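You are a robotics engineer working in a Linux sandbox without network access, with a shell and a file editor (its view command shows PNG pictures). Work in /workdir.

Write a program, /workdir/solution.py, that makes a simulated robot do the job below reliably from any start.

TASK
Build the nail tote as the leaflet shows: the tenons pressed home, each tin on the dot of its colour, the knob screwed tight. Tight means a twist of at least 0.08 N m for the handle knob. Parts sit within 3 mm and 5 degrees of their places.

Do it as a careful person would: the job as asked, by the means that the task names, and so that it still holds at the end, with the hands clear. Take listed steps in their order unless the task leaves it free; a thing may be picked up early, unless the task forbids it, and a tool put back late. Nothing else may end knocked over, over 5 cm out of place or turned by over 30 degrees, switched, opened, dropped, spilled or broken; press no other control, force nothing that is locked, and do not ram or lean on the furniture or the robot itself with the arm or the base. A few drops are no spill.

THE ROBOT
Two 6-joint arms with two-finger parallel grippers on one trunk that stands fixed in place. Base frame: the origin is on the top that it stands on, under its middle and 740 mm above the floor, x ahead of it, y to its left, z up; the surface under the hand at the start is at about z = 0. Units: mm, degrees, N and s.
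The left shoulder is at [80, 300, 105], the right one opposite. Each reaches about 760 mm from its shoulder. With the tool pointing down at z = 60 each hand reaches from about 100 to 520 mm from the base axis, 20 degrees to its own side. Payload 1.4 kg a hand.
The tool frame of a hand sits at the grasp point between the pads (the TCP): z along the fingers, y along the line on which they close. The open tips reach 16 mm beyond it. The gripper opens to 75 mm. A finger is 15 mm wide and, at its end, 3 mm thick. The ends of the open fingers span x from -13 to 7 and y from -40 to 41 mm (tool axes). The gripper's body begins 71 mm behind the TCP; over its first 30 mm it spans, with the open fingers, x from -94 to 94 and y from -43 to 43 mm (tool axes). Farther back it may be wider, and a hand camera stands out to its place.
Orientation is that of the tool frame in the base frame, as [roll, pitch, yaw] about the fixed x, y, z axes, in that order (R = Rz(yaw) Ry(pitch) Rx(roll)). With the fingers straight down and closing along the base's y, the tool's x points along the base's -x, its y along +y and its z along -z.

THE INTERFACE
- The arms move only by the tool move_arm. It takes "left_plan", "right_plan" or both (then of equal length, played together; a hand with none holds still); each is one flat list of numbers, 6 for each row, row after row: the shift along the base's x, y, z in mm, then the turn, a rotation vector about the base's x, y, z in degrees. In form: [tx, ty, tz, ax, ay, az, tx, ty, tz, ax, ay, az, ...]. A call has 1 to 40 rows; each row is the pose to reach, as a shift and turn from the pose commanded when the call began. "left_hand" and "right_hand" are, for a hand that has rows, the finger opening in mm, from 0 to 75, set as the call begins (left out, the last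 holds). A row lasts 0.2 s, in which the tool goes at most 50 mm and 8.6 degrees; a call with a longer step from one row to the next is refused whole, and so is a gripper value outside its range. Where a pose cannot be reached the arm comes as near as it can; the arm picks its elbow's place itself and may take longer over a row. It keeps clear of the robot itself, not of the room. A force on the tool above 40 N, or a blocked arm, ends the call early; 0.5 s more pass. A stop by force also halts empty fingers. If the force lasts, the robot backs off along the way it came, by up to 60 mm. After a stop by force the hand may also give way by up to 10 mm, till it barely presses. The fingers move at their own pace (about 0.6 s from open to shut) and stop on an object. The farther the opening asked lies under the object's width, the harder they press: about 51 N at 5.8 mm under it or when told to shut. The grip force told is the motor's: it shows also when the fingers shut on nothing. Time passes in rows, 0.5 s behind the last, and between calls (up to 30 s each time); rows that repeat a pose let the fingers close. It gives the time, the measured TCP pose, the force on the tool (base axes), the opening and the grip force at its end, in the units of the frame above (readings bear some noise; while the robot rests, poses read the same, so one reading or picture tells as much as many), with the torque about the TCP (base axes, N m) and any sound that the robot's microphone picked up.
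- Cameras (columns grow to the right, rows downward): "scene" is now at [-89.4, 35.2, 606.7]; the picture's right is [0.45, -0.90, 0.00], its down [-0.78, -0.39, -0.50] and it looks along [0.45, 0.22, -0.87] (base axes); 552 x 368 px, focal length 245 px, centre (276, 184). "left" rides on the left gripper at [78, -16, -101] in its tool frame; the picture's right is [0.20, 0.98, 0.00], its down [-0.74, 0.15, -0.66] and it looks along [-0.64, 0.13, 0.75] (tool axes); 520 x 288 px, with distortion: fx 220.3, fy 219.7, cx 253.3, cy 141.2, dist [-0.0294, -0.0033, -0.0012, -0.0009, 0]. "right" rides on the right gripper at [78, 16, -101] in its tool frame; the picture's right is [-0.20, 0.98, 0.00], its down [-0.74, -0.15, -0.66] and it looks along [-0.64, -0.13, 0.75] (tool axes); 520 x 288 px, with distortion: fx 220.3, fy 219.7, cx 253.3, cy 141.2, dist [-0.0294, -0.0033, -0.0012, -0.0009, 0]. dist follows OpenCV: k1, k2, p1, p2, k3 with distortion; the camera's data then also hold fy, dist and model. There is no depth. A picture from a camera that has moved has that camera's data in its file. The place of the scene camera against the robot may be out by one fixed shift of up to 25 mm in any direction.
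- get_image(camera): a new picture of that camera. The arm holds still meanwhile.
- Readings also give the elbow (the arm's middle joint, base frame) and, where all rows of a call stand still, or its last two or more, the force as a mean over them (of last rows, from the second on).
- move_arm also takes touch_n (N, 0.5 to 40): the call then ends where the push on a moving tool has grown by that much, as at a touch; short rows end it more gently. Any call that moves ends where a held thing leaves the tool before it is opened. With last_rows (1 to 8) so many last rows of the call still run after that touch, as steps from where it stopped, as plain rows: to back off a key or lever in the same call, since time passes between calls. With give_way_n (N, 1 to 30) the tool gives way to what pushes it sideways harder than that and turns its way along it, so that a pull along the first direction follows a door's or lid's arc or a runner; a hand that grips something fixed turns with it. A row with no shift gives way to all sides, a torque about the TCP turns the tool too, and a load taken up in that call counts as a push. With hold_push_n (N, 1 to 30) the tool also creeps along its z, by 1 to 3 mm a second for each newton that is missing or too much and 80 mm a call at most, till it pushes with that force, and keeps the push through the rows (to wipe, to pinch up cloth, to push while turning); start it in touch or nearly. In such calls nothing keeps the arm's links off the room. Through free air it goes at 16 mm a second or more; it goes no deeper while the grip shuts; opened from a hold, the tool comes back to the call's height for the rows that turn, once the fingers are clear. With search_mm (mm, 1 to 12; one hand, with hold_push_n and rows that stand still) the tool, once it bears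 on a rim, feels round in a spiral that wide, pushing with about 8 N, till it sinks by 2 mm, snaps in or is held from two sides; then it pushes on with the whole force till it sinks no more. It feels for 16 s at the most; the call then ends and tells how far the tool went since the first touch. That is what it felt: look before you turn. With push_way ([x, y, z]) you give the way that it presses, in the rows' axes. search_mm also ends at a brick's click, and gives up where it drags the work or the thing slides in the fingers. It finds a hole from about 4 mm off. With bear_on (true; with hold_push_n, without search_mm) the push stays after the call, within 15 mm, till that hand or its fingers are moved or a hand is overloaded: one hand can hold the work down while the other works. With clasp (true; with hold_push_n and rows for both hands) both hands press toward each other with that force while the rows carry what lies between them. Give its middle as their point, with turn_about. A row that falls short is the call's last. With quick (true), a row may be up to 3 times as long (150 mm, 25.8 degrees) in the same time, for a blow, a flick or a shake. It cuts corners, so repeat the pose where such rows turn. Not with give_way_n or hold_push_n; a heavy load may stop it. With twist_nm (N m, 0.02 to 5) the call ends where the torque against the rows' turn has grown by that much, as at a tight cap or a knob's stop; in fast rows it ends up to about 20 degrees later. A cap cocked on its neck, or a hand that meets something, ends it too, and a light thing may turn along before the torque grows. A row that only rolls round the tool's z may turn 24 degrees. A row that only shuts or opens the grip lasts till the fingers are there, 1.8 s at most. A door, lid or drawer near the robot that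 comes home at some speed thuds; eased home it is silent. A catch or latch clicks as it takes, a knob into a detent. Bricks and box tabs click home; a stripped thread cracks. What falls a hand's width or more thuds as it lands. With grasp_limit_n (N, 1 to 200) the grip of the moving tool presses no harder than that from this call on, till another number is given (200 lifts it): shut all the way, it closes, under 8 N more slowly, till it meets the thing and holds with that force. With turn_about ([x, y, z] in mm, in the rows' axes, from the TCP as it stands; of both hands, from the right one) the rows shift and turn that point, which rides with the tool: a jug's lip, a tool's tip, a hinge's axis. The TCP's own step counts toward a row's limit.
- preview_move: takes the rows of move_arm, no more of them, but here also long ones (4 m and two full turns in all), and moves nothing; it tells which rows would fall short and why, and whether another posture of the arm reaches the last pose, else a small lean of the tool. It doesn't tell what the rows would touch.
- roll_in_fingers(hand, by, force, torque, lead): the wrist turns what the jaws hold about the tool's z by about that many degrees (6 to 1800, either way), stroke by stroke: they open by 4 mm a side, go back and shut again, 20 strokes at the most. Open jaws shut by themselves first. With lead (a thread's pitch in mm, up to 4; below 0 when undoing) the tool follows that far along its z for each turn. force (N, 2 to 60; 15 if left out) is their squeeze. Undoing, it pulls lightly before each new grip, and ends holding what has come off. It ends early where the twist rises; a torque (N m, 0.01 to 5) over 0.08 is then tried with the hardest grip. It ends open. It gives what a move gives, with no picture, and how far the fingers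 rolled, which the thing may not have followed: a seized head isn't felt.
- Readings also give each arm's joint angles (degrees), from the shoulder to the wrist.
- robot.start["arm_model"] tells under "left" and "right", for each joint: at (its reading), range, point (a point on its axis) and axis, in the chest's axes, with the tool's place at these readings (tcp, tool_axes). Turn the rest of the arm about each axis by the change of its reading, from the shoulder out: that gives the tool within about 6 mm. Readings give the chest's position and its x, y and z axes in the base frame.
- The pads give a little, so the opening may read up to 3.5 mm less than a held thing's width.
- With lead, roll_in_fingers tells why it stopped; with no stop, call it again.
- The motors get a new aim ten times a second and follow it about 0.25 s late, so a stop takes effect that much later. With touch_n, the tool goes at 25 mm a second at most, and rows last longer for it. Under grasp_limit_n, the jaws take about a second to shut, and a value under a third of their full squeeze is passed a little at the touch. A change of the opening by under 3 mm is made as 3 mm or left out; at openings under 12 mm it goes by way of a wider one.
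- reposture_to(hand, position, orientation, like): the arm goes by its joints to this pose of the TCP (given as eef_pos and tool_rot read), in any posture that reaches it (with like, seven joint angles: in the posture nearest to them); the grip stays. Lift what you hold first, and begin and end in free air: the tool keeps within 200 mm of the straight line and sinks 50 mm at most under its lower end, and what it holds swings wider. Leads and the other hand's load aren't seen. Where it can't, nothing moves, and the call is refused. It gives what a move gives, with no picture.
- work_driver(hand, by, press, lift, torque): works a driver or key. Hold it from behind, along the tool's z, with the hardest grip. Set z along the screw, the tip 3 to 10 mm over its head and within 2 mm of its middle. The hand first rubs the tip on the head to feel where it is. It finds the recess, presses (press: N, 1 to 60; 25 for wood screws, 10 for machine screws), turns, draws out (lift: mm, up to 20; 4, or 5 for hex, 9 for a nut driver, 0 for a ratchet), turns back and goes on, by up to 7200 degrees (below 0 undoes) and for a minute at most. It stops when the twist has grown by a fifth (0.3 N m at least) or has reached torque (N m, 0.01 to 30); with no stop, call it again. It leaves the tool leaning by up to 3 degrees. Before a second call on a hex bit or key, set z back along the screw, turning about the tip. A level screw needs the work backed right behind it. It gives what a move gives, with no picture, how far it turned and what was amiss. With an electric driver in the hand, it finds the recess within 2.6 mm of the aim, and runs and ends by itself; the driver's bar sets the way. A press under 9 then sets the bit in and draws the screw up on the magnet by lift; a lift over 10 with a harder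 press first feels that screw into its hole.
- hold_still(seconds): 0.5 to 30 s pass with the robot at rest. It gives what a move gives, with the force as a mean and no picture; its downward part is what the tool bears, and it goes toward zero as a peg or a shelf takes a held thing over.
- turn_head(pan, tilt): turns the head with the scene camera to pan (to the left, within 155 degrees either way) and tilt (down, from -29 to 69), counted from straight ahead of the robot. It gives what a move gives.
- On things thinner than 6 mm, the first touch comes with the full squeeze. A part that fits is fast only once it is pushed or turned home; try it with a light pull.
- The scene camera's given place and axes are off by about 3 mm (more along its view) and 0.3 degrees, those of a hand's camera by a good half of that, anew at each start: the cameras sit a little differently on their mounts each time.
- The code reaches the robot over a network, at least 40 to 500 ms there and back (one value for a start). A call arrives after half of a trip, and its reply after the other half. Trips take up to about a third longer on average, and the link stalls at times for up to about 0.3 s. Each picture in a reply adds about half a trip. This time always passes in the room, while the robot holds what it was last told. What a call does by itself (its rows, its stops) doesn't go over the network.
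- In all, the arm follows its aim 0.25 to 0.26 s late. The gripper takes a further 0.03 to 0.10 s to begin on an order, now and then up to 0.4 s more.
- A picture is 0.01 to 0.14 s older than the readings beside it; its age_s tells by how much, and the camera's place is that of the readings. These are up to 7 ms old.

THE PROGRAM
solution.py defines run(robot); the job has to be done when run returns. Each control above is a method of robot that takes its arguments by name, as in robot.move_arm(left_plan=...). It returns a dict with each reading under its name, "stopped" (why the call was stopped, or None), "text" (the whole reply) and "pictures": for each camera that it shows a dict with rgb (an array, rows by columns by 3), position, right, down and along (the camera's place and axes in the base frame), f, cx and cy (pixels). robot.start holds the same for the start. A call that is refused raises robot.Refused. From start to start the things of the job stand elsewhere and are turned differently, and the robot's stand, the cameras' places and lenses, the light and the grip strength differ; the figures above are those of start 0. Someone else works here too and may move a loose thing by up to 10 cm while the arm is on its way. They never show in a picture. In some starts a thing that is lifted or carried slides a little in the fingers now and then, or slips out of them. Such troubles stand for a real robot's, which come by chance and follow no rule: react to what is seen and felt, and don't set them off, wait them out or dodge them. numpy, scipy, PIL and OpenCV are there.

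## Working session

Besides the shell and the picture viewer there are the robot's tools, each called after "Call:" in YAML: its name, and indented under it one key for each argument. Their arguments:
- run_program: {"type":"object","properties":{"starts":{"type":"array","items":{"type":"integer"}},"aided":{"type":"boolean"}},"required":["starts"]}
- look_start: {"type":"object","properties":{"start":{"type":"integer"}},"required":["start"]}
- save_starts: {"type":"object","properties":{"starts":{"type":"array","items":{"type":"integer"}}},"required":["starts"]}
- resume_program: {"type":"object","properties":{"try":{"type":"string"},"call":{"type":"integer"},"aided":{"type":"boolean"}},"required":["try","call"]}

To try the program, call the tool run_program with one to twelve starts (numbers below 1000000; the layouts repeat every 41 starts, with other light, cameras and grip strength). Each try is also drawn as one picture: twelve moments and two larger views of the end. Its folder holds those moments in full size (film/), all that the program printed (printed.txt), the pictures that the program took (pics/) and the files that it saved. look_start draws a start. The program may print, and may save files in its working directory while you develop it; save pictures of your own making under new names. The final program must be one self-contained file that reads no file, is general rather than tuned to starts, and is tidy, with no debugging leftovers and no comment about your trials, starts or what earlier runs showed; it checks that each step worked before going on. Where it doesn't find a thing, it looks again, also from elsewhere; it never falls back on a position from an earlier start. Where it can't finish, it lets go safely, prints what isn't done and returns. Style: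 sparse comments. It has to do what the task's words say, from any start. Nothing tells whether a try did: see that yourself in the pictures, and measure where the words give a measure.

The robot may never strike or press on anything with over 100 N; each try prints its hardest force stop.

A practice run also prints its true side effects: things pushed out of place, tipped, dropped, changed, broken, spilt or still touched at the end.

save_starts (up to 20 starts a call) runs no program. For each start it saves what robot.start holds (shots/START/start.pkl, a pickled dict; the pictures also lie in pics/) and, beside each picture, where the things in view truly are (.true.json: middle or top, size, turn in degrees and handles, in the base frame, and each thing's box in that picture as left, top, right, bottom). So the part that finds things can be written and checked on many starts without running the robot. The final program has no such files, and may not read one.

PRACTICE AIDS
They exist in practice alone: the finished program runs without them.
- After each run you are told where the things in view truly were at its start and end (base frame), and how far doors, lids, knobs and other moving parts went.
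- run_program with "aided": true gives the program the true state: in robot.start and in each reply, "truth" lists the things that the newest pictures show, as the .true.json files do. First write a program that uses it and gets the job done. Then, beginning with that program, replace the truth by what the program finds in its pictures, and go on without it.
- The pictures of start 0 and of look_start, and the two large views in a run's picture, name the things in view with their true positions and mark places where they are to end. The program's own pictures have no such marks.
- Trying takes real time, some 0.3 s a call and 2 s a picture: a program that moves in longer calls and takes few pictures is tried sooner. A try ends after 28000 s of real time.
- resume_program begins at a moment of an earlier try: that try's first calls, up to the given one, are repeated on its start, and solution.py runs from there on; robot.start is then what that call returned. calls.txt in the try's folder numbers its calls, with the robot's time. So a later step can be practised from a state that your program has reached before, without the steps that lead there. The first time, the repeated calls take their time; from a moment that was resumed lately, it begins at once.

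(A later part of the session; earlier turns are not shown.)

```bash
cd /workdir; cat dev/src/d_world.py; cat dev/lib.py dev/mont.py
```

```text
# ---------------------------------------------------------------- what is known

class World:
    """A Kalman filter over the poses of all things and the errors of arms and cameras.

    Each node has six unknowns. A thing's pose is kept in the frame of its parent: the table (None),
    the floor of the tote, or the hand that holds it.
    """

    PLAY = np.array([0.2, 0.05, 0.0, 0.04, 0.13, 0.15])
    WOBBLE = np.array([0.15, 0.12, 0.12, 0.15, 0.2, 0.2])

    def __init__(self):
        self.index, self.P = {}, np.zeros((0, 0))
        self.value, self.parent, self.kind = {}, {}, {}
        self.joints, self.opening, self.mount, self.tone = {}, {}, {}, {}
        self.shunned, self.body = {side: [] for side in SIGN}, dict(BODY)
        self.put("head", np.eye(4), [11, 11, 11, 0, 0, 0])
        self.put("scene", np.eye(4), [2, 2, 4, 0.35, 0.35, 0.35])
        for side in SIGN:
            self.put(side + " base", np.eye(4), [14, 8, 3, 0.9, 0.9, 0.5])
            self.put(side + " camera", np.eye(4), [1.3, 1.3, 2.3, 0.15, 0.15, 0.15])
            self.put(side + " zero", np.zeros(6), [0.8, 0.8, 1.2, 2.8, 1.8, 1.8])
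            self.put(side + " wobble", np.zeros(6), self.WOBBLE)

    def put(self, name, value, sigma, parent=None, kind=None):
        if name not in self.index:
            self.index[name] = slice(len(self.P), len(self.P) + 6)
            self.P = np.pad(self.P, (0, 6))
        i = self.index[name]
        self.P[i], self.P[:, i] = 0, 0
        self.value[name], self.parent[name] = value, parent
        self.doubt(name, sigma)
        if kind:
            self.kind[name] = kind

    def doubt(self, name, sigma):
        i = self.index[name]
        self.P[i, i] += np.diag(np.square(sigma)) + 1e-6 * np.eye(6)

    def doubt_in_hand(self, name, sigma):
        """Adds doubt along and about the axes of the tool that holds the thing."""
        i, T = self.index[name], self.value[name]
        A = np.array([offset(inv(T) @ nudge(0.01 * e) @ T) / 0.01 for e in np.eye(6)]).T * sigma
        self.P[i, i] += A @ A.T

    def solids(self):
        things = [(name, SHAPES[kind], self.where(name)) for name, kind in self.kind.items()]
        return things + [(name, solid, self.where("racks") @ T) for name, solid, T in FIXTURES if "racks" in self.index]

    def load(self, side):
        return next((name for name in self.kind if self.parent[name] == side), None)

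    def arm_moved(self, side, q, lag, opening):
        """New joint readings: the part of the error that belongs to one posture fades."""
        joints = q + sag(side, q) - self.PLAY * np.tanh(3 * lag)
        if side in self.joints:
            moved = abs(joints - self.joints[side])
            keep = np.exp(-np.minimum(moved, 0.5) / 2 - moved.max() / 25)
            i = self.index[side + " wobble"]
            self.P[i] *= keep[:, None]
            self.P[:, i] *= keep
            self.doubt(side + " wobble", self.WOBBLE * np.sqrt(1 - keep ** 2))
            self.value[side + " wobble"] = self.value[side + " wobble"] * keep
        self.joints[side], self.opening[side] = joints, opening

    def base(self, side):
        at = shift(*arm_base(side))
        return at @ self.value[side + " base"] @ inv(at)

    def where(self, name):
        if name is None:
            return np.eye(4)
        if name in SIGN:
            return self.base(name) @ fk(name, self.joints[name] + self.value[name + " zero"]
                                        + self.value[name + " wobble"])
        return self.where(self.parent[name]) @ self.value[name]

    def eye(self, view):
        if view.camera == "scene":
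            return self.value["head"] @ view.read @ self.value["scene"]
        return self.where(view.camera) @ self.mount[view.camera] @ self.value[view.camera + " camera"]

    def chain(self, name):
        if name in SIGN:
            return [name + " base", name + " zero", name + " wobble"]
        return [name] + self.chain(self.parent[name]) if name else []

    def correct(self, name, d):
        v = self.value[name]
        self.value[name] = v + d if v.ndim == 1 else v @ nudge(d)

    def slope(self, nodes, function):
        """How a pose, given by function, shifts and turns for each unknown."""
        A, back = np.zeros((6, len(self.P))), inv(function())
        for name in set(nodes):
            kept = self.value[name]
            for k in range(6):
                self.correct(name, np.eye(6)[k] * 0.01)
                A[:, self.index[name].start + k] = offset(function() @ back) / 0.01
                self.value[name] = kept
        return A

    def outlines(self, view, names):
        back = inv(self.eye(view))
        blockers = [(solid, back @ T) for _, solid, T in self.solids()]
        return {name: Outline(view, SHAPES[self.kind[name]], back @ self.where(name), blockers) for name in names}

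    def observe(self, view, names, surprises=()):
        """Fits the edges of these things to the picture. Returns, for each, the share that matched.

        A surprise is a thing that may have moved more than the filter expects; it has to earn its place.
        """
        seen = {k: o for k, o in self.outlines(view, names).items() if o.weight.sum() > 6}
        if not seen:
            return {}
        calm, fits = self.P, [EdgeFit(self, view, seen)]
        for name in surprises:
            moved = [k for k in seen if name in self.chain(k)]
            if moved:
                self.P = calm.copy()
                self.unsettle(name, 5.0)
                fits.append(EdgeFit(self, view, seen))
                fits[-1].score -= 5 + 0.04 * sum(seen[k].weight.sum() for k in moved)
        self.P = calm
        return self.accept(max(fits, key=lambda fit: fit.score), 0.3)

    def unsettle(self, name, size):
        """A held thing may slide between the pads, any other on the table."""
        if self.parent[name] in SIGN:
            self.doubt_in_hand(name, size * np.array([1, 0.03, 1, 0.08, 0.8, 0.08]))
        elif self.upright(name):
            self.doubt(name, size * np.array([1, 1, 0, 0, 0, 0.5]))
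        else:
            self.doubt(name, size * np.array([1, 1, 1, 0.4, 0.4, 0.4]))

    def upright(self, name):
        return self.where(name)[2, 2] > 0.995

    def lay(self, name, T, sigma):
        """Takes a thing to rest at about this pose. A round one gets its y axis level."""
        shape, rest = SHAPES[self.kind[name]], RESTS[self.kind[name]][0]
        if isinstance(shape, Lathe):
            axis = (T @ shape.frame)[:3, 2]
            T = pose(Rz(heading(axis)) @ Ry(heading(np.array([axis[2], norm(axis[:2])]))), T[:3, 3]) @ shape.back
        if T[2, 2] > 0.997 and abs(T[2, 3] - rest[2, 3]) < 3:
            self.put(name, pose(Rz(heading(T[:, 0])), [*T[:2, 3], 0]) @ rest, [sigma, sigma, 0.1, 0.1, 0.1, sigma / 2])
        else:
            self.put(name, T, [sigma] * 3 + [sigma / 2] * 3)

    def observe_fingers(self, view):
        """Finds how a hand's camera sits on its mount. The view must not be masked yet."""
        side = view.camera
        fingers = FingerOutline(self.opening[side], inv(self.eye(view)) @ self.where(side))
        return self.accept(EdgeFit(self, view, {side: fingers}), 0.4)

    def accept(self, fit, least):
        if fit.cover < least:
            return {}
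        for name, i in self.index.items():
            self.correct(name, fit.root[i] @ fit.z)
        P = fit.P - fit.root @ (np.eye(len(fit.z)) - np.linalg.inv(fit.H)) @ fit.root.T
        self.P = (P + P.T) / 2
        return fit.shares


class EdgeFit:
    """Moves the outlines of some things onto the edges of one picture, as far as the filter allows."""

    def __init__(self, world, view, seen):
        self.view, self.P = view, world.P
        own = ["head", "scene"] if view.camera == "scene" else world.chain(view.camera) + [view.camera + " camera"]
        A = np.vstack([world.slope(own + world.chain(k), lambda k=k: inv(world.eye(view)) @ world.where(k))
                       for k in seen])
        variance, axes = np.linalg.eigh(A @ world.P @ A.T)
        use = variance > 1e-7
        self.root = world.P @ A.T @ axes[:, use] / np.sqrt(variance[use])
        self.moves = (A @ self.root).reshape(len(seen), 6, -1)
        self.owner = np.concatenate([np.full(len(o.weight), k) for k, o in enumerate(seen.values())])
        self.points, self.ahead, self.weight = (np.concatenate([getattr(o, field) for o in seen.values()])
                                                for field in ("points", "ahead", "weight"))
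        starts, reach = self.guesses()
        self.score, self.z, match, self.H = max((self.descend(z, reach) for z in starts), key=lambda r: r[0])
        self.cover = np.average(match, weights=self.weight)
        self.shares = {name: np.average(match[self.owner == k], weights=self.weight[self.owner == k])
                       for k, name in enumerate(seen)}

    def project(self, z):
        """Pixels, edge normals and the pixels' slopes against z."""
        P, Q = self.points.copy(), self.ahead.copy()
        for k, move in enumerate(self.moves):
            i, T = self.owner == k, nudge(move @ z)
            P[i], Q[i] = apply(T, P[i]), apply(T, Q[i])
        uv = self.view.pixel(P)
        normal = unit(self.view.pixel(Q) - uv)[:, ::-1] * [-1, 1]
        D = np.stack([self.view.pixel(P + 0.1 * e) - uv for e in np.eye(3)], -1) / 0.1
        D = np.concatenate([D, np.radians(np.cross(P[:, None], D))], -1)
        return uv, normal, D @ self.moves[self.owner]

    def guesses(self):
        """Starting points: the best of a grid along the least certain directions, and how far off they may be."""
        calm = np.zeros(self.root.shape[1])
        _, normal, D = self.project(calm)
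        J = (D * normal[..., None]).sum(1)
        variance, axes = np.linalg.eigh(J.T @ (J * self.weight[:, None]) / self.weight.sum())
        size, axes = np.sqrt(np.maximum(variance[::-1], 1e-9)), axes[:, ::-1]
        wide = min(int((size > 1.2).sum()), 3)
        if not wide:
            return [calm], float(np.clip(3 * norm(size), 2, 5))
        step, rest = max(1.5, np.prod(6 * size[:wide] / 3500 ** (1 / wide)) ** (1 / wide)), norm(size[wide:])
        ticks = [np.arange(-np.ceil(3 * s / step), np.ceil(3 * s / step) + 1) * step / s for s in size[:wide]]
        grid = np.array(list(itertools.product(*ticks)))
        grid = grid[norm(grid) < 3.8]
        scores, found = self.scores(calm, grid @ axes[:, :wide].T, np.clip(round(max(step / 1.5, rest)), 1, 4)), []
        random = np.random.default_rng(0)
        for _ in range(30 if rest > 2 else 4):
            k = scores.argmax()
            score, z = scores[k], axes[:, :wide] @ grid[k]
            scores[norm((grid - grid[k]) * size[:wide]) < 2.2 * step] = -9
            for spread in (4, 3, 2, 1) if rest > 2 else ():
                steps = np.r_[[calm], random.normal(size=(400, len(size))) * spread / np.maximum(size, 4) @ axes.T]
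                near = self.scores(z, steps, min(spread, 3))
                score, z = near.max(), z + steps[near.argmax()]
            found.append((score, z))
        starts = [z for _, z in sorted(found, key=lambda f: -f[0])[:4]]
        return [calm] + starts, 5.0 if rest > 2 else float(np.clip(2 * max(step, rest) + 1, 3, 10))

    def scores(self, z, steps, blur):
        """Roughly how well the edges match after each of these steps from z."""
        i = np.unique(np.searchsorted(np.cumsum(self.weight), np.linspace(0, self.weight.sum() - 0.01, 300)))
        uv, normal, D = (values[i] for values in self.project(z))
        match = self.view.edginess(uv + np.einsum("nak,gk->gna", D, steps), normal, float(blur))
        return match.mean(1) - 0.002 * norm(z + steps) ** 2

    def descend(self, z, reach):
        for reach in [r for r in (reach, reach / 1.6, reach / 2.5) if r > 1.7] + [1.5, 1.2]:
            uv, normal, D = self.project(z)
            J = (D * normal[..., None]).sum(1)
            place, strength = self.view.edges(uv, normal, np.ceil(reach) + 1)
            strength *= self.view.sample(self.view.free, uv)[:, None]
            start, rows = z, np.arange(len(uv))
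            for _ in range(3):
                miss = place - (J @ (z - start))[:, None]
                match = strength / (1 + (miss / (0.6 * reach)) ** 2) ** 2
                k = match.argmax(1)
                w = match[rows, k] * self.weight * 2.5 / max(1.0, reach / 1.5) ** 2
                H = J.T @ (J * w[:, None]) + np.eye(len(z))
                z = z + np.linalg.solve(H, J.T @ (w * miss[rows, k]) - z)
        return match[rows, k] @ self.weight - 0.4 * z @ z, z, match[rows, k], H


import glob,os,pickle,json,time
_d=os.path.dirname(os.path.abspath(__file__))
exec(compile(''.join(open(f).read() for f in sorted(glob.glob(_d+'/src/*.py'))),'all.py','exec'))
np.set_printoptions(precision=2,suppress=True,linewidth=200)
def loadpic(f):
    d=json.load(open(f.replace('.png','.json'))); d['rgb']=cv2.imread(f)[...,::-1].copy(); return View(f.split('_')[-1][:-4],d)
def overlay(w,v,names,k=2,mask=True):
    im=cv2.resize(v.rgb,None,fx=k,fy=k,interpolation=cv2.INTER_CUBIC)
    if mask:
        for c in cv2.findContours(cv2.resize(v.free,None,fx=k,fy=k,interpolation=0),cv2.RETR_LIST,cv2.CHAIN_APPROX_NONE)[0]: cv2.polylines(im,[c],True,(255,0,255))
    for o in w.outlines(v,names).values():
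        for u in v.pixel(o.points): cv2.circle(im,(int((u[0]+.5)*k),int((u[1]+.5)*k)),1 if k>2 else 0,(0,255,255),-1)
    return im if v.camera=='scene' else im[::-1,::-1]
def save(ims,cols=2,out='/tmp/a.png'):
    w=max(i.shape[1] for i in ims); h=max(i.shape[0] for i in ims); M=np.zeros((h*((len(ims)+cols-1)//cols),w*cols,3),np.uint8)
    for k,i in enumerate(ims): M[h*(k//cols):h*(k//cols)+i.shape[0],w*(k%cols):w*(k%cols)+i.shape[1]]=i
    cv2.imwrite(out,M[...,::-1])
def readpose(d,side):
    r,p,y=d[side+'_tool_rot']; return pose(Rz(y)@Ry(p)@Rx(r),d[side+'_eef_pos'])
def from_truth(w,truth,sig=.5):
    cnt={}
    for t in truth:
        n=t['name']; c=np.array(t['centre']); s=[sig,sig,.1,.1,.1,sig]
        def num(k): cnt[k]=cnt.get(k,0)+1; return '%s %d'%(k,cnt[k])
        if n=='tote floor': w.put('floor',pose(Rz(t['yaw']),c+[0,0,7]),s,kind='floor')
        elif n=='long divider': w.put('long',pose(Rz(t['yaw']),c-[0,0,20]),s,kind='long')
        elif n=='tote side': w.put(num('side'),pose(Rz(t['yaw']),c-[0,0,20]),s,kind='side')
        elif n=='cross divider': w.put(num('cross'),pose(Rz(t['yaw']+90),c-[0,0,14]),s,kind='cross')
        elif n=='tote end': w.put(num('end'),pose(Rz(t['yaw']+90),c-[0,0,71]),s,kind='end')
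        elif n=='handle rod': w.put('rod',pose(Rz(-90),c),[1,1,1,.1,.5,.5],kind='rod')
        elif n.endswith('tin'): w.put(n.split()[0],pose(p=c-[0,0,29]),s,kind='tin')
        elif n=='handle knob': w.put('knob',pose(p=c-[0,0,11]),s,kind='knob')

def replay(run,k):
    d,vd,png,names,a=pickle.load(open(glob.glob(f'/workdir/runs/{run}{"" if os.path.isdir("/workdir/runs/"+run) else "*"}/s%03d.pkl'%k)[0],'rb'))
    w=World(); w.__dict__.update(d); im=cv2.imdecode(png,-1); T=vd['read']
    v=View(vd['camera'],dict(rgb=im[...,:3],right=T[:3,0],down=T[:3,1],along=T[:3,2],position=T[:3,3],f=vd['focal'][0],fy=vd['focal'][1],cx=vd['centre'][0]+.5,cy=vd['centre'][1]+.5,dist=vd['lens']))
    v.free=np.ascontiguousarray(im[...,3]); return w,v,names,a
import sys
from PIL import Image, ImageDraw
# usage: mont.py out cols scale [rot] files...
out,cols,scale=sys.argv[1],int(sys.argv[2]),float(sys.argv[3]); fs=sys.argv[4:]
rot=fs[0]=='rot'
if rot: fs=fs[1:]
ims=[]
for f in fs:
    im=Image.open(f).convert('RGB')
    if rot and 'scene' not in f: im=im.rotate(180)
    im=im.resize((int(im.width*scale),int(im.height*scale)),Image.LANCZOS)
    ImageDraw.Draw(im).text((3,3),f.split('/')[-1],fill=(255,0,255)); ims.append(im)
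w=max(i.width for i in ims); h=max(i.height for i in ims)
M=Image.new('RGB',(w*cols,h*((len(ims)+cols-1)//cols)))
for i,im in enumerate(ims): M.paste(im,(w*(i%cols),h*(i//cols)))
M.save(out)
```

```bash
cd /workdir/runs/054_start54; ls o0[2-4]*; python3 ../../dev/mont.py /tmp/a.png 2 0.75 o028_l.jpg o029_l.jpg o030_r.jpg o031_l.jpg o032_r.jpg o033_l.jpg
```

```text
o020_r.jpg
o021_r.jpg
o022_s.jpg
o023_l.jpg
o024_l.jpg
o025_l.jpg
o026_l.jpg
o027_l.jpg
o028_l.jpg
o029_l.jpg
o030_r.jpg
o031_l.jpg
o032_r.jpg
o033_l.jpg
o034_r.jpg
o035_l.jpg
o036_r.jpg
o037_l.jpg
o038_r.jpg
o039_l.jpg
o040_r.jpg
o041_l.jpg
o042_r.jpg
o043_l.jpg
o044_r.jpg
o045_s.jpg
o046_l.jpg
o047_r.jpg
o048_l.jpg
o049_r.jpg
```

View /tmp/a.png

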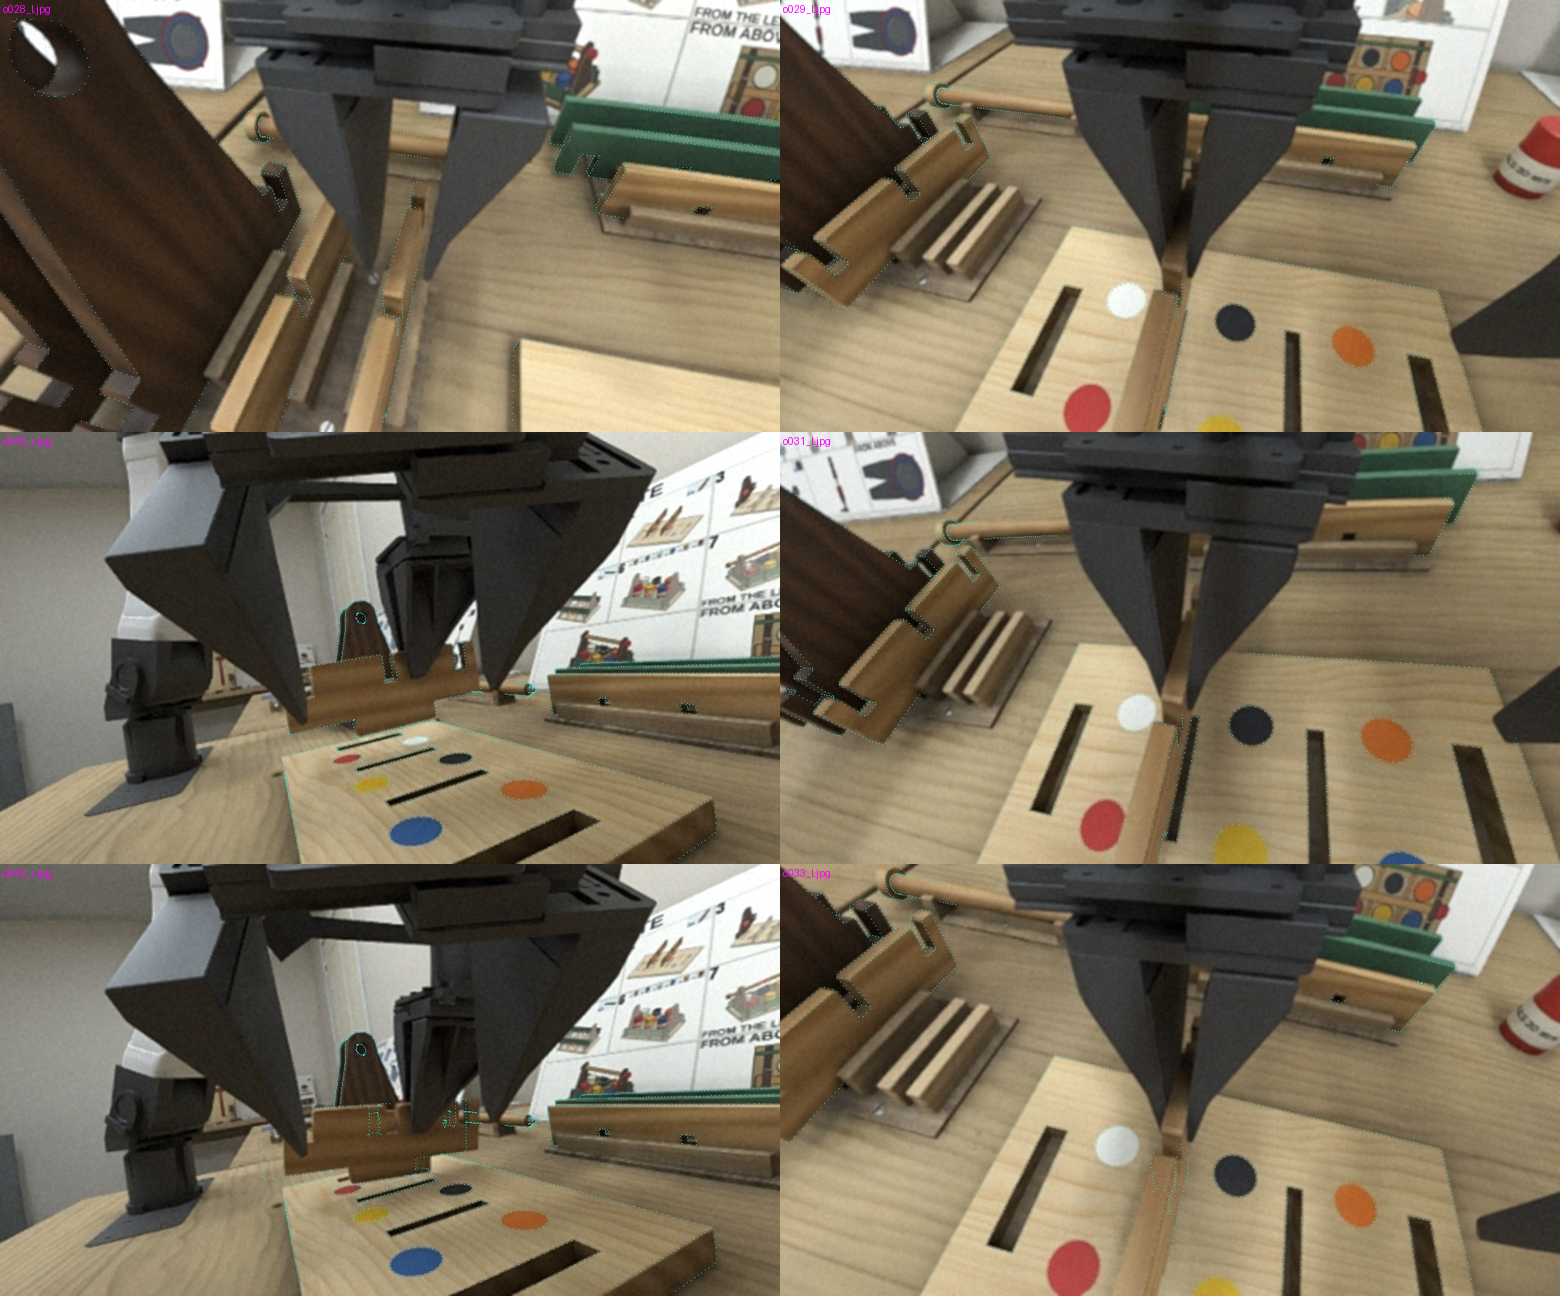

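```bash
cd /workdir; cat dev/src/g_find.py
```

```text
# ---------------------------------------------------------------- finding things

# Red, green and blue as shares of the bare table's, which takes out the light's colour and strength.
PAINT = {"red": (1.12, 0.49, 0.57), "yellow": (1.33, 1.25, 0.52), "blue": (0.39, 0.67, 1.28),
         "orange": (1.31, 0.86, 0.54), "white": (1.39, 1.58, 1.98), "black": (0.37, 0.41, 0.54),
         "knob": (1.08, 0.52, 0.63), "side": (0.26, 0.42, 0.41), "end": (0.5, 0.45, 0.47), "slot": (0.5, 0.5, 0.5)}
BEECH, LABEL = (1.12, 1.08, 1.05), (1.3, 1.5, 1.85)
LIGHTS = ((1, 1, 1), (0.8, 0.76, 0.7), (0.62, 0.56, 0.48))


def paint_of(name):
    return PAINT.get(name.split()[0], None if name == "floor" else BEECH) or (1.15, 1.15, 1.15)


def shade(ratio):
    return np.log(ratio) @ np.array([[0.14, 1, 0.5], [0.14, -1, 0.5], [0.14, 0, -1]], np.float32)


class Survey:
    """A picture spread out on level planes over the table, as if seen from straight above."""

    STEP = 2.5
    GRID = np.stack(np.meshgrid(np.arange(-120, 720, STEP), np.arange(-480, 520, STEP), indexing="ij"), -1)

    def __init__(self, world, view):
        self.world, self.view, self.eye = world, view, world.eye(view)
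        self.bare = 1.0
        colours, seen = self.level(0)
        seen &= (abs(self.GRID - [250, -30]) < [330, 330]).all(-1)
        if view.camera not in world.tone:
            world.tone[view.camera] = np.median(colours[seen], 0)
        tone = world.tone[view.camera]
        seen &= norm(shade(colours / tone)) < 0.22
        self.bare = np.median(colours[seen], 0) if seen.sum() > 50 else tone

    def level(self, height):
        P = apply(inv(self.eye), np.dstack([self.GRID, np.full(self.GRID.shape[:2], height)]))
        uv = self.view.pixel(P)
        seen = (self.view.sample(self.view.free, uv) > 0) & (P[..., 2] > 30) & (norm(P) < 4 * (self.eye[2, 3] - height))
        return (self.view.sample(self.view.rgb, uv).astype(np.float32) + 8) / self.bare, seen

    @staticmethod
    def likeness(colours, name):
        """From 0 to 1: how like a paint each colour is, with or without gloss on it."""
        paints = [shade(PAINT[name] + gloss * np.array(PAINT["white"])) for gloss in (0, 0.07, 0.15, 0.24)]
        return np.exp(-np.min([np.square(shade(colours) - paint).sum(-1) for paint in paints], 0) / 0.07)

    def stencil(self, size, yaw, *patches):
        """A square of the plane with these outlines, turned by yaw, filled with their values."""
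        n = int(size / 2 / self.STEP)
        image = np.zeros((2 * n + 1, 2 * n + 1, np.size(patches[0][1])), np.float32)
        for loop, value in patches:
            corners = (loop @ Rz(yaw)[:2, :2].T / self.STEP + n)[:, ::-1]
            cv2.fillPoly(image, [np.round(corners * 16).astype(np.int32)], np.atleast_1d(value).tolist(), shift=4)
        return image

    def best(self, scores, yaws, height):
        k, *cell = np.unravel_index(np.argmax(scores), np.shape(scores))
        return pose(Rz(yaws[k]), [*self.GRID[tuple(cell)], height]), scores[k][tuple(cell)]

    def floor(self):
        """The best place for the floor's pattern of dots and slots, and how well it matches."""
        colours, seen = self.level(FLOOR_TOP)
        image = (shade(colours) * seen[..., None]).astype(np.float32)
        image = (image - cv2.GaussianBlur(image, (0, 0), 6)) * seen[..., None]
        marks = [(circle(11, *at), shade(PAINT[name])) for name, at in DOTS.items()]
        marks += [(slot, shade(PAINT["slot"])) for slot in SLOTS]
        yaws, scores = np.arange(-180, 180, 5), []
        for yaw in yaws:
            inside = self.stencil(260, yaw, (rectangle(225, 120), 1))
            pattern = cv2.GaussianBlur(self.stencil(260, yaw, *marks), (0, 0), 1.2)
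            pattern = (pattern - cv2.GaussianBlur(pattern, (0, 0), 6)) * inside
            match = sum(cv2.filter2D(image[..., k], -1, pattern[..., k]) for k in range(3))
            energy = cv2.filter2D(np.square(image).sum(-1), -1, inside)
            scores.append(match / np.sqrt((np.maximum(energy, 0) + 5) * np.square(pattern).sum()))
        return self.best(scores, yaws, FLOOR_TOP)

    def racks(self):
        """The best place for the two green sides in their rack, and how well it matches."""
        colours, seen = self.level(44)
        green = (self.likeness(colours, "side") * seen).astype(np.float32)
        yaws, scores = np.arange(-20, 21, 4), []
        for yaw in yaws:
            pattern = self.stencil(340, yaw, (rectangle(110, 270, 46), -1), (rectangle(76, 230, 46), 1))
            scores.append(cv2.filter2D(green, -1, pattern) / (pattern > 0).sum())
        return self.best(scores, yaws, 0)

    def hidden(self, name):
        top = apply(self.world.where(name), [[0, 0, SHAPES[self.world.kind[name]].box[1, 2]]])
        return any(solid.hides(apply(inv(T), self.eye[:3, 3]), apply(inv(T), top))[0] for _, solid, T in self.world.solids())

    def shows(self, name):
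        """Whether the top of a tin or of the knob has its colour where it is thought to be."""
        radius, height = (9, 16) if name == "knob" else (15, TIN_HEIGHT)
        top = np.c_[np.r_[circle(radius, n=12), circle(radius / 2, n=6)], np.full(18, height)]
        uv = self.view.pixel(apply(inv(self.eye) @ self.world.where(name), top))
        uv = uv[self.view.sample(self.view.free, uv) > 0]
        return len(uv) < 4 or self.likeness((self.view.sample(self.view.rgb, uv) + 8.0) / self.bare, name).mean() > 0.25

    def round_thing(self, name):
        """The best place for a tin's lid or the knob: a disc of its colour, in the open, with an edge all round."""
        radius, height = (14, 12) if name == "knob" else (TIN_RADIUS, TIN_HEIGHT)
        colours, seen = self.level(height)
        seen &= norm(self.GRID - self.eye[:2, 3]) < 1.8 * (self.eye[2, 3] - height)
        disc = self.stencil(60, 0, (circle(radius - 5), 1))
        score = cv2.filter2D((self.likeness(colours, name) * seen).astype(np.float32), -1, disc / disc.sum())
        rim = []
        for way in circle(1, n=16):
            inner, outer = (np.roll(shade(colours), tuple(-np.round(way * r / self.STEP).astype(int)), (0, 1))
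                            for r in (radius - 5, radius + 4))
            rim.append(np.minimum(norm(inner - outer) / 0.25, 1))
        score *= np.mean(rim, 0) ** 2
        solids = [(solid, inv(T)) for other, solid, T in self.world.solids() if other != name]
        while score.max() > 0.1:
            T, match = self.best([score], [0], 0)
            top = T[None, :3, 3] + [0, 0, height]
            if not any(solid.hides(apply(back, self.eye[:3, 3]), apply(back, top))[0]
                       or solid.distance(apply(back, top * [1, 1, 0.5]))[0] < radius - 8 for solid, back in solids):
                return T, match
            score[norm(self.GRID - T[:2, 3]) < 10] = 0
        return np.eye(4), 0.0


class Ground:
    """What a fallen thing can come to rest on, as distances on a grid. It may sink into slots and into the cradle."""

    STEP, LOW, SIZE = 3.0, np.array([-120, -480, -9.0]), np.array([280, 360, 64])
    SLOTTED = Prism(rectangle(235.5, 149.5), -FLOOR_TOP, 0, holes=SLOTS)

    def __init__(self, solids):
        heights = np.float32(self.LOW[2] + self.STEP * np.arange(self.SIZE[2]))
        self.any, self.firm = np.tile(heights, (2, *self.SIZE[:2], 1))
        for name, solid, T in solids:
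            corners = apply(T, solid.corners)
            part = tuple(slice(a, b + 1) for a, b in zip(self.cell(corners.min(0) - 10), self.cell(corners.max(0) + 10)))
            P = apply(inv(T), self.LOW + self.STEP * np.moveaxis(np.mgrid[part], 0, -1))
            distance = (self.SLOTTED if name == "floor" else solid).distance(P)
            for field in (self.any,) if name == "cradle" else (self.any, self.firm):
                field[part] = np.minimum(field[part], distance)
        self.top = np.where(self.any < 2, heights - self.any.clip(-3), 0).max(2)

    def cell(self, P):
        return tuple(np.clip((P[..., k] - self.LOW[k]) / self.STEP + 0.5, 0, self.SIZE[k] - 1).astype(int) for k in range(P.shape[-1]))

    def lower(self, shape, R, xy):
        """The poses with these turns, their middles at xy, that just touch what is under them."""
        P = (shape.bulk - shape.core.mean(0)) @ back_turn(R)
        heights = (self.top[self.cell(P[..., :2] + xy[:, None])] - P[..., 2]).max(1)
        return pose(R, np.c_[xy, heights] - R @ shape.core.mean(0))

    def oddness(self, shape, poses):
        """For each pose: how deep it sinks into other things, and how far its middle lies beside its supports."""
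        core, rim = (P @ back_turn(poses[:, :3, :3]) + poses[:, None, :3, 3] for P in (shape.core, shape.bulk))
        sunk = np.maximum(-shape.distance(shape.core) - self.firm[self.cell(core)] - 2.5, 0)
        reach = (rim - core.mean(1, keepdims=True))[..., :2] @ circle(1, n=8).T
        reach -= 8 * np.maximum(self.any[self.cell(rim)] - 3, 0)[..., None]
        return np.sqrt(np.square(sunk).mean(1)), np.maximum(-reach.max(1).min(1) - 3, 0)


class Search:
    """Tries many poses of one thing against some pictures, by its edges and its paint."""

    def __init__(self, world, name):
        self.world, self.name, self.kind, self.views = world, name, world.kind[name], []
        self.shape = shape = SHAPES[self.kind]
        self.random, self.normals = np.random.default_rng(int(world.P.trace() * 1000)), np.r_[shape.n1, shape.n2]
        self.label = (self.kind == "tin") & (abs(shape.skin[:, 2] - 22.25) < 12.25) & (norm(shape.skin[:, :2]) > 19)
        self.usual = [np.sum(weights) / 100 for weights in self.weights(300 * unit(self.random.normal(size=(100, 3))))]

    def add(self, view, backdrop=None):
        """Keeps a picture without what other things explain, and how like the paint and the label each pixel is."""
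        known = [name for name in self.world.kind if name != self.name]
        view.colours = (view.rgb + np.float32(8)) / Survey(self.world, view).bare
        colours = shade(view.colours)

        def like(paint):
            tints = shade(np.array([np.multiply(paint, light) + gloss for light in LIGHTS for gloss in (0, 0.13)]))
            return np.exp(-np.square(colours[:, :, None] - tints).sum(-1).min(-1) / 0.05)

        paints = np.dstack([like(paint_of(self.name)), like(LABEL)])
        back, coloured, edged = inv(self.world.eye(view)), copy.deepcopy(view), copy.deepcopy(view)
        for name, solid, T in self.world.solids() + OWN_FEET:
            if name in ("board", "robot", "other kit") or name in known and paint_of(name) == paint_of(self.name):
                coloured.mask(apply(back @ T, solid.corners))
        solids = [(name, solid, back @ T) for name, solid, T in self.world.solids() if name != self.name]
        for _, solid, T in [entry for entry in solids if entry[0] in (*known, "rails", "plate")]:
            for uv in view.pixel(Outline(view, solid, T, [entry[1:] for entry in solids]).points):
                cv2.circle(edged.free, np.round(uv).astype(int).tolist(), 2, 0, -1)
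        edged.slopes = {}
        paints = (paints / (paints + like((1, 1, 1))[..., None] + 0.1) - 0.3) * coloured.free[..., None]
        if backdrop:
            paints += 0.8 * self.change(view, *backdrop)[..., None]
        self.views.append((edged, back, paints.astype(np.float32)))

    def change(self, view, old, places):
        """Above 0 where a picture differs from an earlier one for no known reason, below 0 where it is the same."""
        step = cv2.GaussianBlur(np.log((view.rgb + 8.0) / (old.rgb + 8.0)), (0, 0), 0.8)
        step = np.minimum(norm(step - np.median(step, (0, 1))) / 0.25, 1) - 0.5
        own, others, back = copy.deepcopy(view), copy.deepcopy(view), inv(self.world.eye(view))
        own.mask(apply(places[self.name], self.shape.points))
        for name, before in places.items():
            ends = [apply(T, SHAPES[self.world.kind[name]].points) for T in (before, back @ self.world.where(name))]
            if name != self.name and norm(ends[1] - ends[0]).max() > 10:
                for P in ends:
                    others.mask(P)
        return np.minimum(step, others.free) * own.free * old.free

    def weights(self, eyes):
        """How much each edge point and each point of the skin shows to these eyes."""
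        facing = (eyes @ self.normals.T - (self.shape.skin * self.normals).sum(1)) / norm(eyes)[:, None]
        front1, front2 = np.split(facing > 0, 2, 1)
        return (front1 != front2) + 0.4 * (front1 & front2 & (self.shape.kind > 0)), facing * (facing > 0.15)

    def score(self, poses, blur, count):
        shape, total, seen = self.shape, 0.075, 0.5
        for view, back, paints in self.views:
            T = back @ poses
            middles = view.pixel(T[:, :3, :3] @ shape.corners.mean(0) + T[:, :3, 3])
            seen += np.maximum(((middles > 0) & (middles < [view.width, view.height])).all(1), 0.3)

            def pixels(P):
                return view.pixel(np.einsum("nab,nb->na", T[k, :3, :3], P) + T[k, :3, 3])

            for weights, usual, edges in zip(self.weights(inv(T)[:, :3, 3]), self.usual, (True, False)):
                share = min(count / usual / (1 if edges else 4), 1)
                k, i = np.nonzero((weights > 0) & (np.arange(weights.shape[1]) * 0.618034 % 1 < share))
                if edges:
                    uv = pixels(shape.points[i])
                    along = pixels(shape.points[i] + shape.way[i]) - uv
                    value = view.edginess(uv, unit(along)[:, ::-1] * [-1, 1], blur) * (1 + blur / 2) - 0.1
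                    value *= np.minimum(norm(along) * T[k, 2, 3].clip(30, 900) / view.focal[0], 1.3)
                else:
                    value = view.sample(paints, pixels(shape.skin[i]))[np.arange(len(i)), self.label[i] * 1]
                total += np.bincount(k, weights[k, i] * value, len(T)) / share / usual
        return total / seen

    def best(self, poses, jitter, cost, sizes):
        """Improves the most promising of these poses by ever smaller random steps."""
        for size in sizes:
            scores = np.concatenate([self.score(chunk, 1.0 + round(2 * size), 120 - 70 * size) - cost(chunk)
                                     for chunk in np.array_split(poses, len(poses) // 1000 + 1)])
            best, kept = (poses[scores.argmax()], scores.max()), []
            corners = poses[:, :3] @ np.c_[self.shape.corners[[0, -1]], [1, 1]].T
            for _ in range(int(6 + 120 * size * size)):
                kept.append(scores.argmax())
                scores[abs(corners - corners[kept[-1]]).max((1, 2)) < 16 * size] = -9
            poses = np.r_[poses[kept], jitter(np.repeat(poses[kept], int(2000 + 5000 * size) // len(kept), 0), size)]
        return best

    def turns(self, sigma, n):
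        a, b, c = self.random.normal(size=(3, n)) * np.array(sigma)[:, None]
        return Rz(c) @ Ry(b) @ Rx(a)

    def strew(self, near, n=50000):
        """Lets the thing fall in many ways round a place, and tip toward where it would come to rest."""
        random, shape, rests = self.random, self.shape, np.array(RESTS[self.kind])
        self.ground = Ground([entry for entry in self.world.solids() + OWN_FEET if entry[0] != self.name])
        R = rests[random.integers(len(rests), size=n), :3, :3]
        R = Rz(random.uniform(0, 360, n)) @ np.where(random.random((n, 1, 1)) < 0.2, self.turns([60, 15, 0], n) @ R, R)
        xy = near[:2] + random.normal(size=(n, 2)) * random.choice([50, 110], (n, 1))
        poses = self.ground.lower(shape, R, xy)
        for size in (14, 14, 10, 10, 7, 7, 4, 4):
            tipped = self.ground.lower(shape, self.turns([size, size, 0], n) @ poses[:, :3, :3], xy)
            lower = (tipped - poses)[:, 2] @ [*shape.core.mean(0), 1] < 0
            poses[lower] = tipped[lower]
        self.near, self.strewn = near, poses

    def at_rest(self, seeds):
        """The best pose for a thing that has fallen; seeds are poses that are likely as well."""
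        random, shape, middle = self.random, self.shape, self.shape.core.mean(0)

        def jitter(poses, size):
            n = len(poses)
            tilts = random.random((n, 1, 1)) < 0.5
            R = np.where(tilts, self.turns([10 * size] * 3, n), self.turns([0, 0, 10 * size], n)) @ poses[:, :3, :3]
            P = poses[:, :3] @ [*middle, 1] + random.normal(size=(n, 3)) * 8 * size
            return np.where(random.random((n, 1, 1)) < 0.5, self.ground.lower(shape, R, P[:, :2]), pose(R, P - R @ middle))

        def slopes(poses):
            return np.degrees(np.arcsin(np.minimum(abs((poses @ shape.frame)[:, 2, 2]), 1)))

        def cost(poses):
            sunk, unsteady = self.ground.oddness(shape, poses)
            far = norm(poses[:, :2] @ [*middle, 1] - self.near[:2]) / 220
            slant = abs(slopes(poses)[:, None] - slopes(np.array(RESTS[self.kind]))).min(1)
            return np.tanh([sunk / 2, unsteady / 25, far * far, slant / 4]).T @ [0.25, 0.15, 0.2, 0.04]

        poses = np.r_[self.strewn, seeds, jitter(np.repeat(seeds, 300, 0), 0.7)]
        T, score = self.best(poses, jitter, cost, (1, 0.8, 0.6, 0.4, 0.3, 0.2, 0.15, 0.1))
        if self.name == "white":
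            T = max((T, T @ RESTS["tin"][2]), key=lambda T: self.lettering(T) + 0.04 * T[2, 2])
        if self.name == "floor":
            T = max(T @ HALF_TURNS, key=self.dots)
        return T, score

    def dots(self, T):
        """How many of the floor's dots show their own colours."""
        return sum(Survey.likeness(view.sample(view.colours, view.pixel(apply(back @ T, [[*at, 0]]))).clip(0.01), name)[0]
                   for view, back, _ in self.views for name, at in DOTS.items())

    def lettering(self, T):
        """How much dark print shows where a tin has its line of text; only that tells the white one's ends apart."""
        ring, found = np.array([[*at, z] for at in circle(TIN_RADIUS, n=60) for z in (20.5, 22, 23.5)]), [0.0]
        for view, back, _ in self.views:
            grey = view.rgb.mean(2).astype(np.float32) + 8
            dark = cv2.morphologyEx(grey, cv2.MORPH_BLACKHAT, np.ones((5, 5))) / grey
            facing = (unit(inv(back @ T)[:3, 3] - ring) * ring)[:, :2].sum(1) > 0.55 * TIN_RADIUS
            found += list(view.sample(dark * view.free, view.pixel(apply(back @ T, ring[facing]))))
        return np.mean(found)

    def in_hand(self):
        """The best pose for a thing that may have slid and turned between the pads."""
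        tool, T = self.world.where(self.world.parent[self.name]), self.world.where(self.name)

        def jitter(poses, size):
            slide = self.random.normal(size=(len(poses), 3)) * [3, 0, 3] * size
            return tool @ pose(self.turns([0, 5 * size, 0], len(poses)), slide) @ inv(tool) @ poses

        def cost(poses):
            return 0.03 * np.tanh(norm(poses - T).sum(1) / 10)

        return self.best(np.r_[[T], jitter(np.repeat([T], 4000, 0), 3)], jitter, cost, (0.7, 0.4, 0.2, 0.1))
```

```bash
cd /workdir/runs/054_start48; sed -n '/CK white tin/,/CK red tin/p' log.txt | cut -c1-170; python3 ../../dev/mont.py /tmp/a.png 2 0.7 o096_r.jpg o098_r.jpg o100_r.jpg o102_r.jpg o103_r.jpg o106_r.jpg
```

```text
== CK white tin call 328 pic 93 t 502.6
  tin right 11.8 37.0
  see 94 r side1 0.66 cross1 0.41 cross2 0.40 end1 0.52 end2 0.62 rod 0.48 white 0.29
  see 95 r side1 0.72 cross1 0.43 cross2 0.33 end1 0.47 end2 0.58 rod 0.48 white 0.28
  pick white right [  5.4   5.4 -20.2] [-0.9 -0.1  1.1] [-0.9 -0.1  1.1] 11.8
  grip right 0 39.5 53.8
  see 96 r floor 0.29 long 0.72 side1 0.80 side2 0.70 cross1 0.42 end2 0.57 rod 0.40 white 0.43
  see 97 r floor 0.40 long 0.74 side1 0.71 side2 0.71 cross1 0.60 end2 0.61 rod 0.26 white 0.40
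  make way left
  see 98 r 
  see 99 r 
  see 100 r 
  see 101 r 
  see 102 r 
  grip right 49.0 49.8 0.2
  see 103 r 
  set [  8.1 -17.3   4.5  -2.3  -3.5   0.2] [-15.6  10.9]
== CK black tin call 381 pic 103 t 570.3
  tin right 17.9 20.0
  see 104 r 
  see 105 r 
  pick black right [  3.4   2.7 -23.5] [ 1.  -1.2  0.5] [ 1.  -2.1 -0.1] 17.9
  grip right 0 39.5 53.5
  see 106 r 
  see 107 r 
  see 108 r 
  see 109 r 
  see 110 r 
  grip right 49.0 49.8 0.2
  see 111 r 
  set [ 0.4 -0.3  0.4  0.4 -0.4 -5.2] [-0.   0.5]
== CK orange tin call 414 pic 111 t 614.6
  tin left 12.0 37.0
  see 112 l 
  see 113 l 
  pick orange left [  3.6  -6.5 -21.8] [0.3 0.7 0.8] [0.3 0.7 0.8] 12.0
  grip left 0 39.9 53.3
  see 114 l 
  see 115 l 
  see 116 l 
  see 117 l 
  see 118 l 
  grip left 49.0 48.6 0.2
  see 119 l 
  set [ 0.9  0.2  1.1  0.5 -0.2 -0.6] [ 0.9 -0.3]
== CK red tin call 443 pic 119 t 660.2
```

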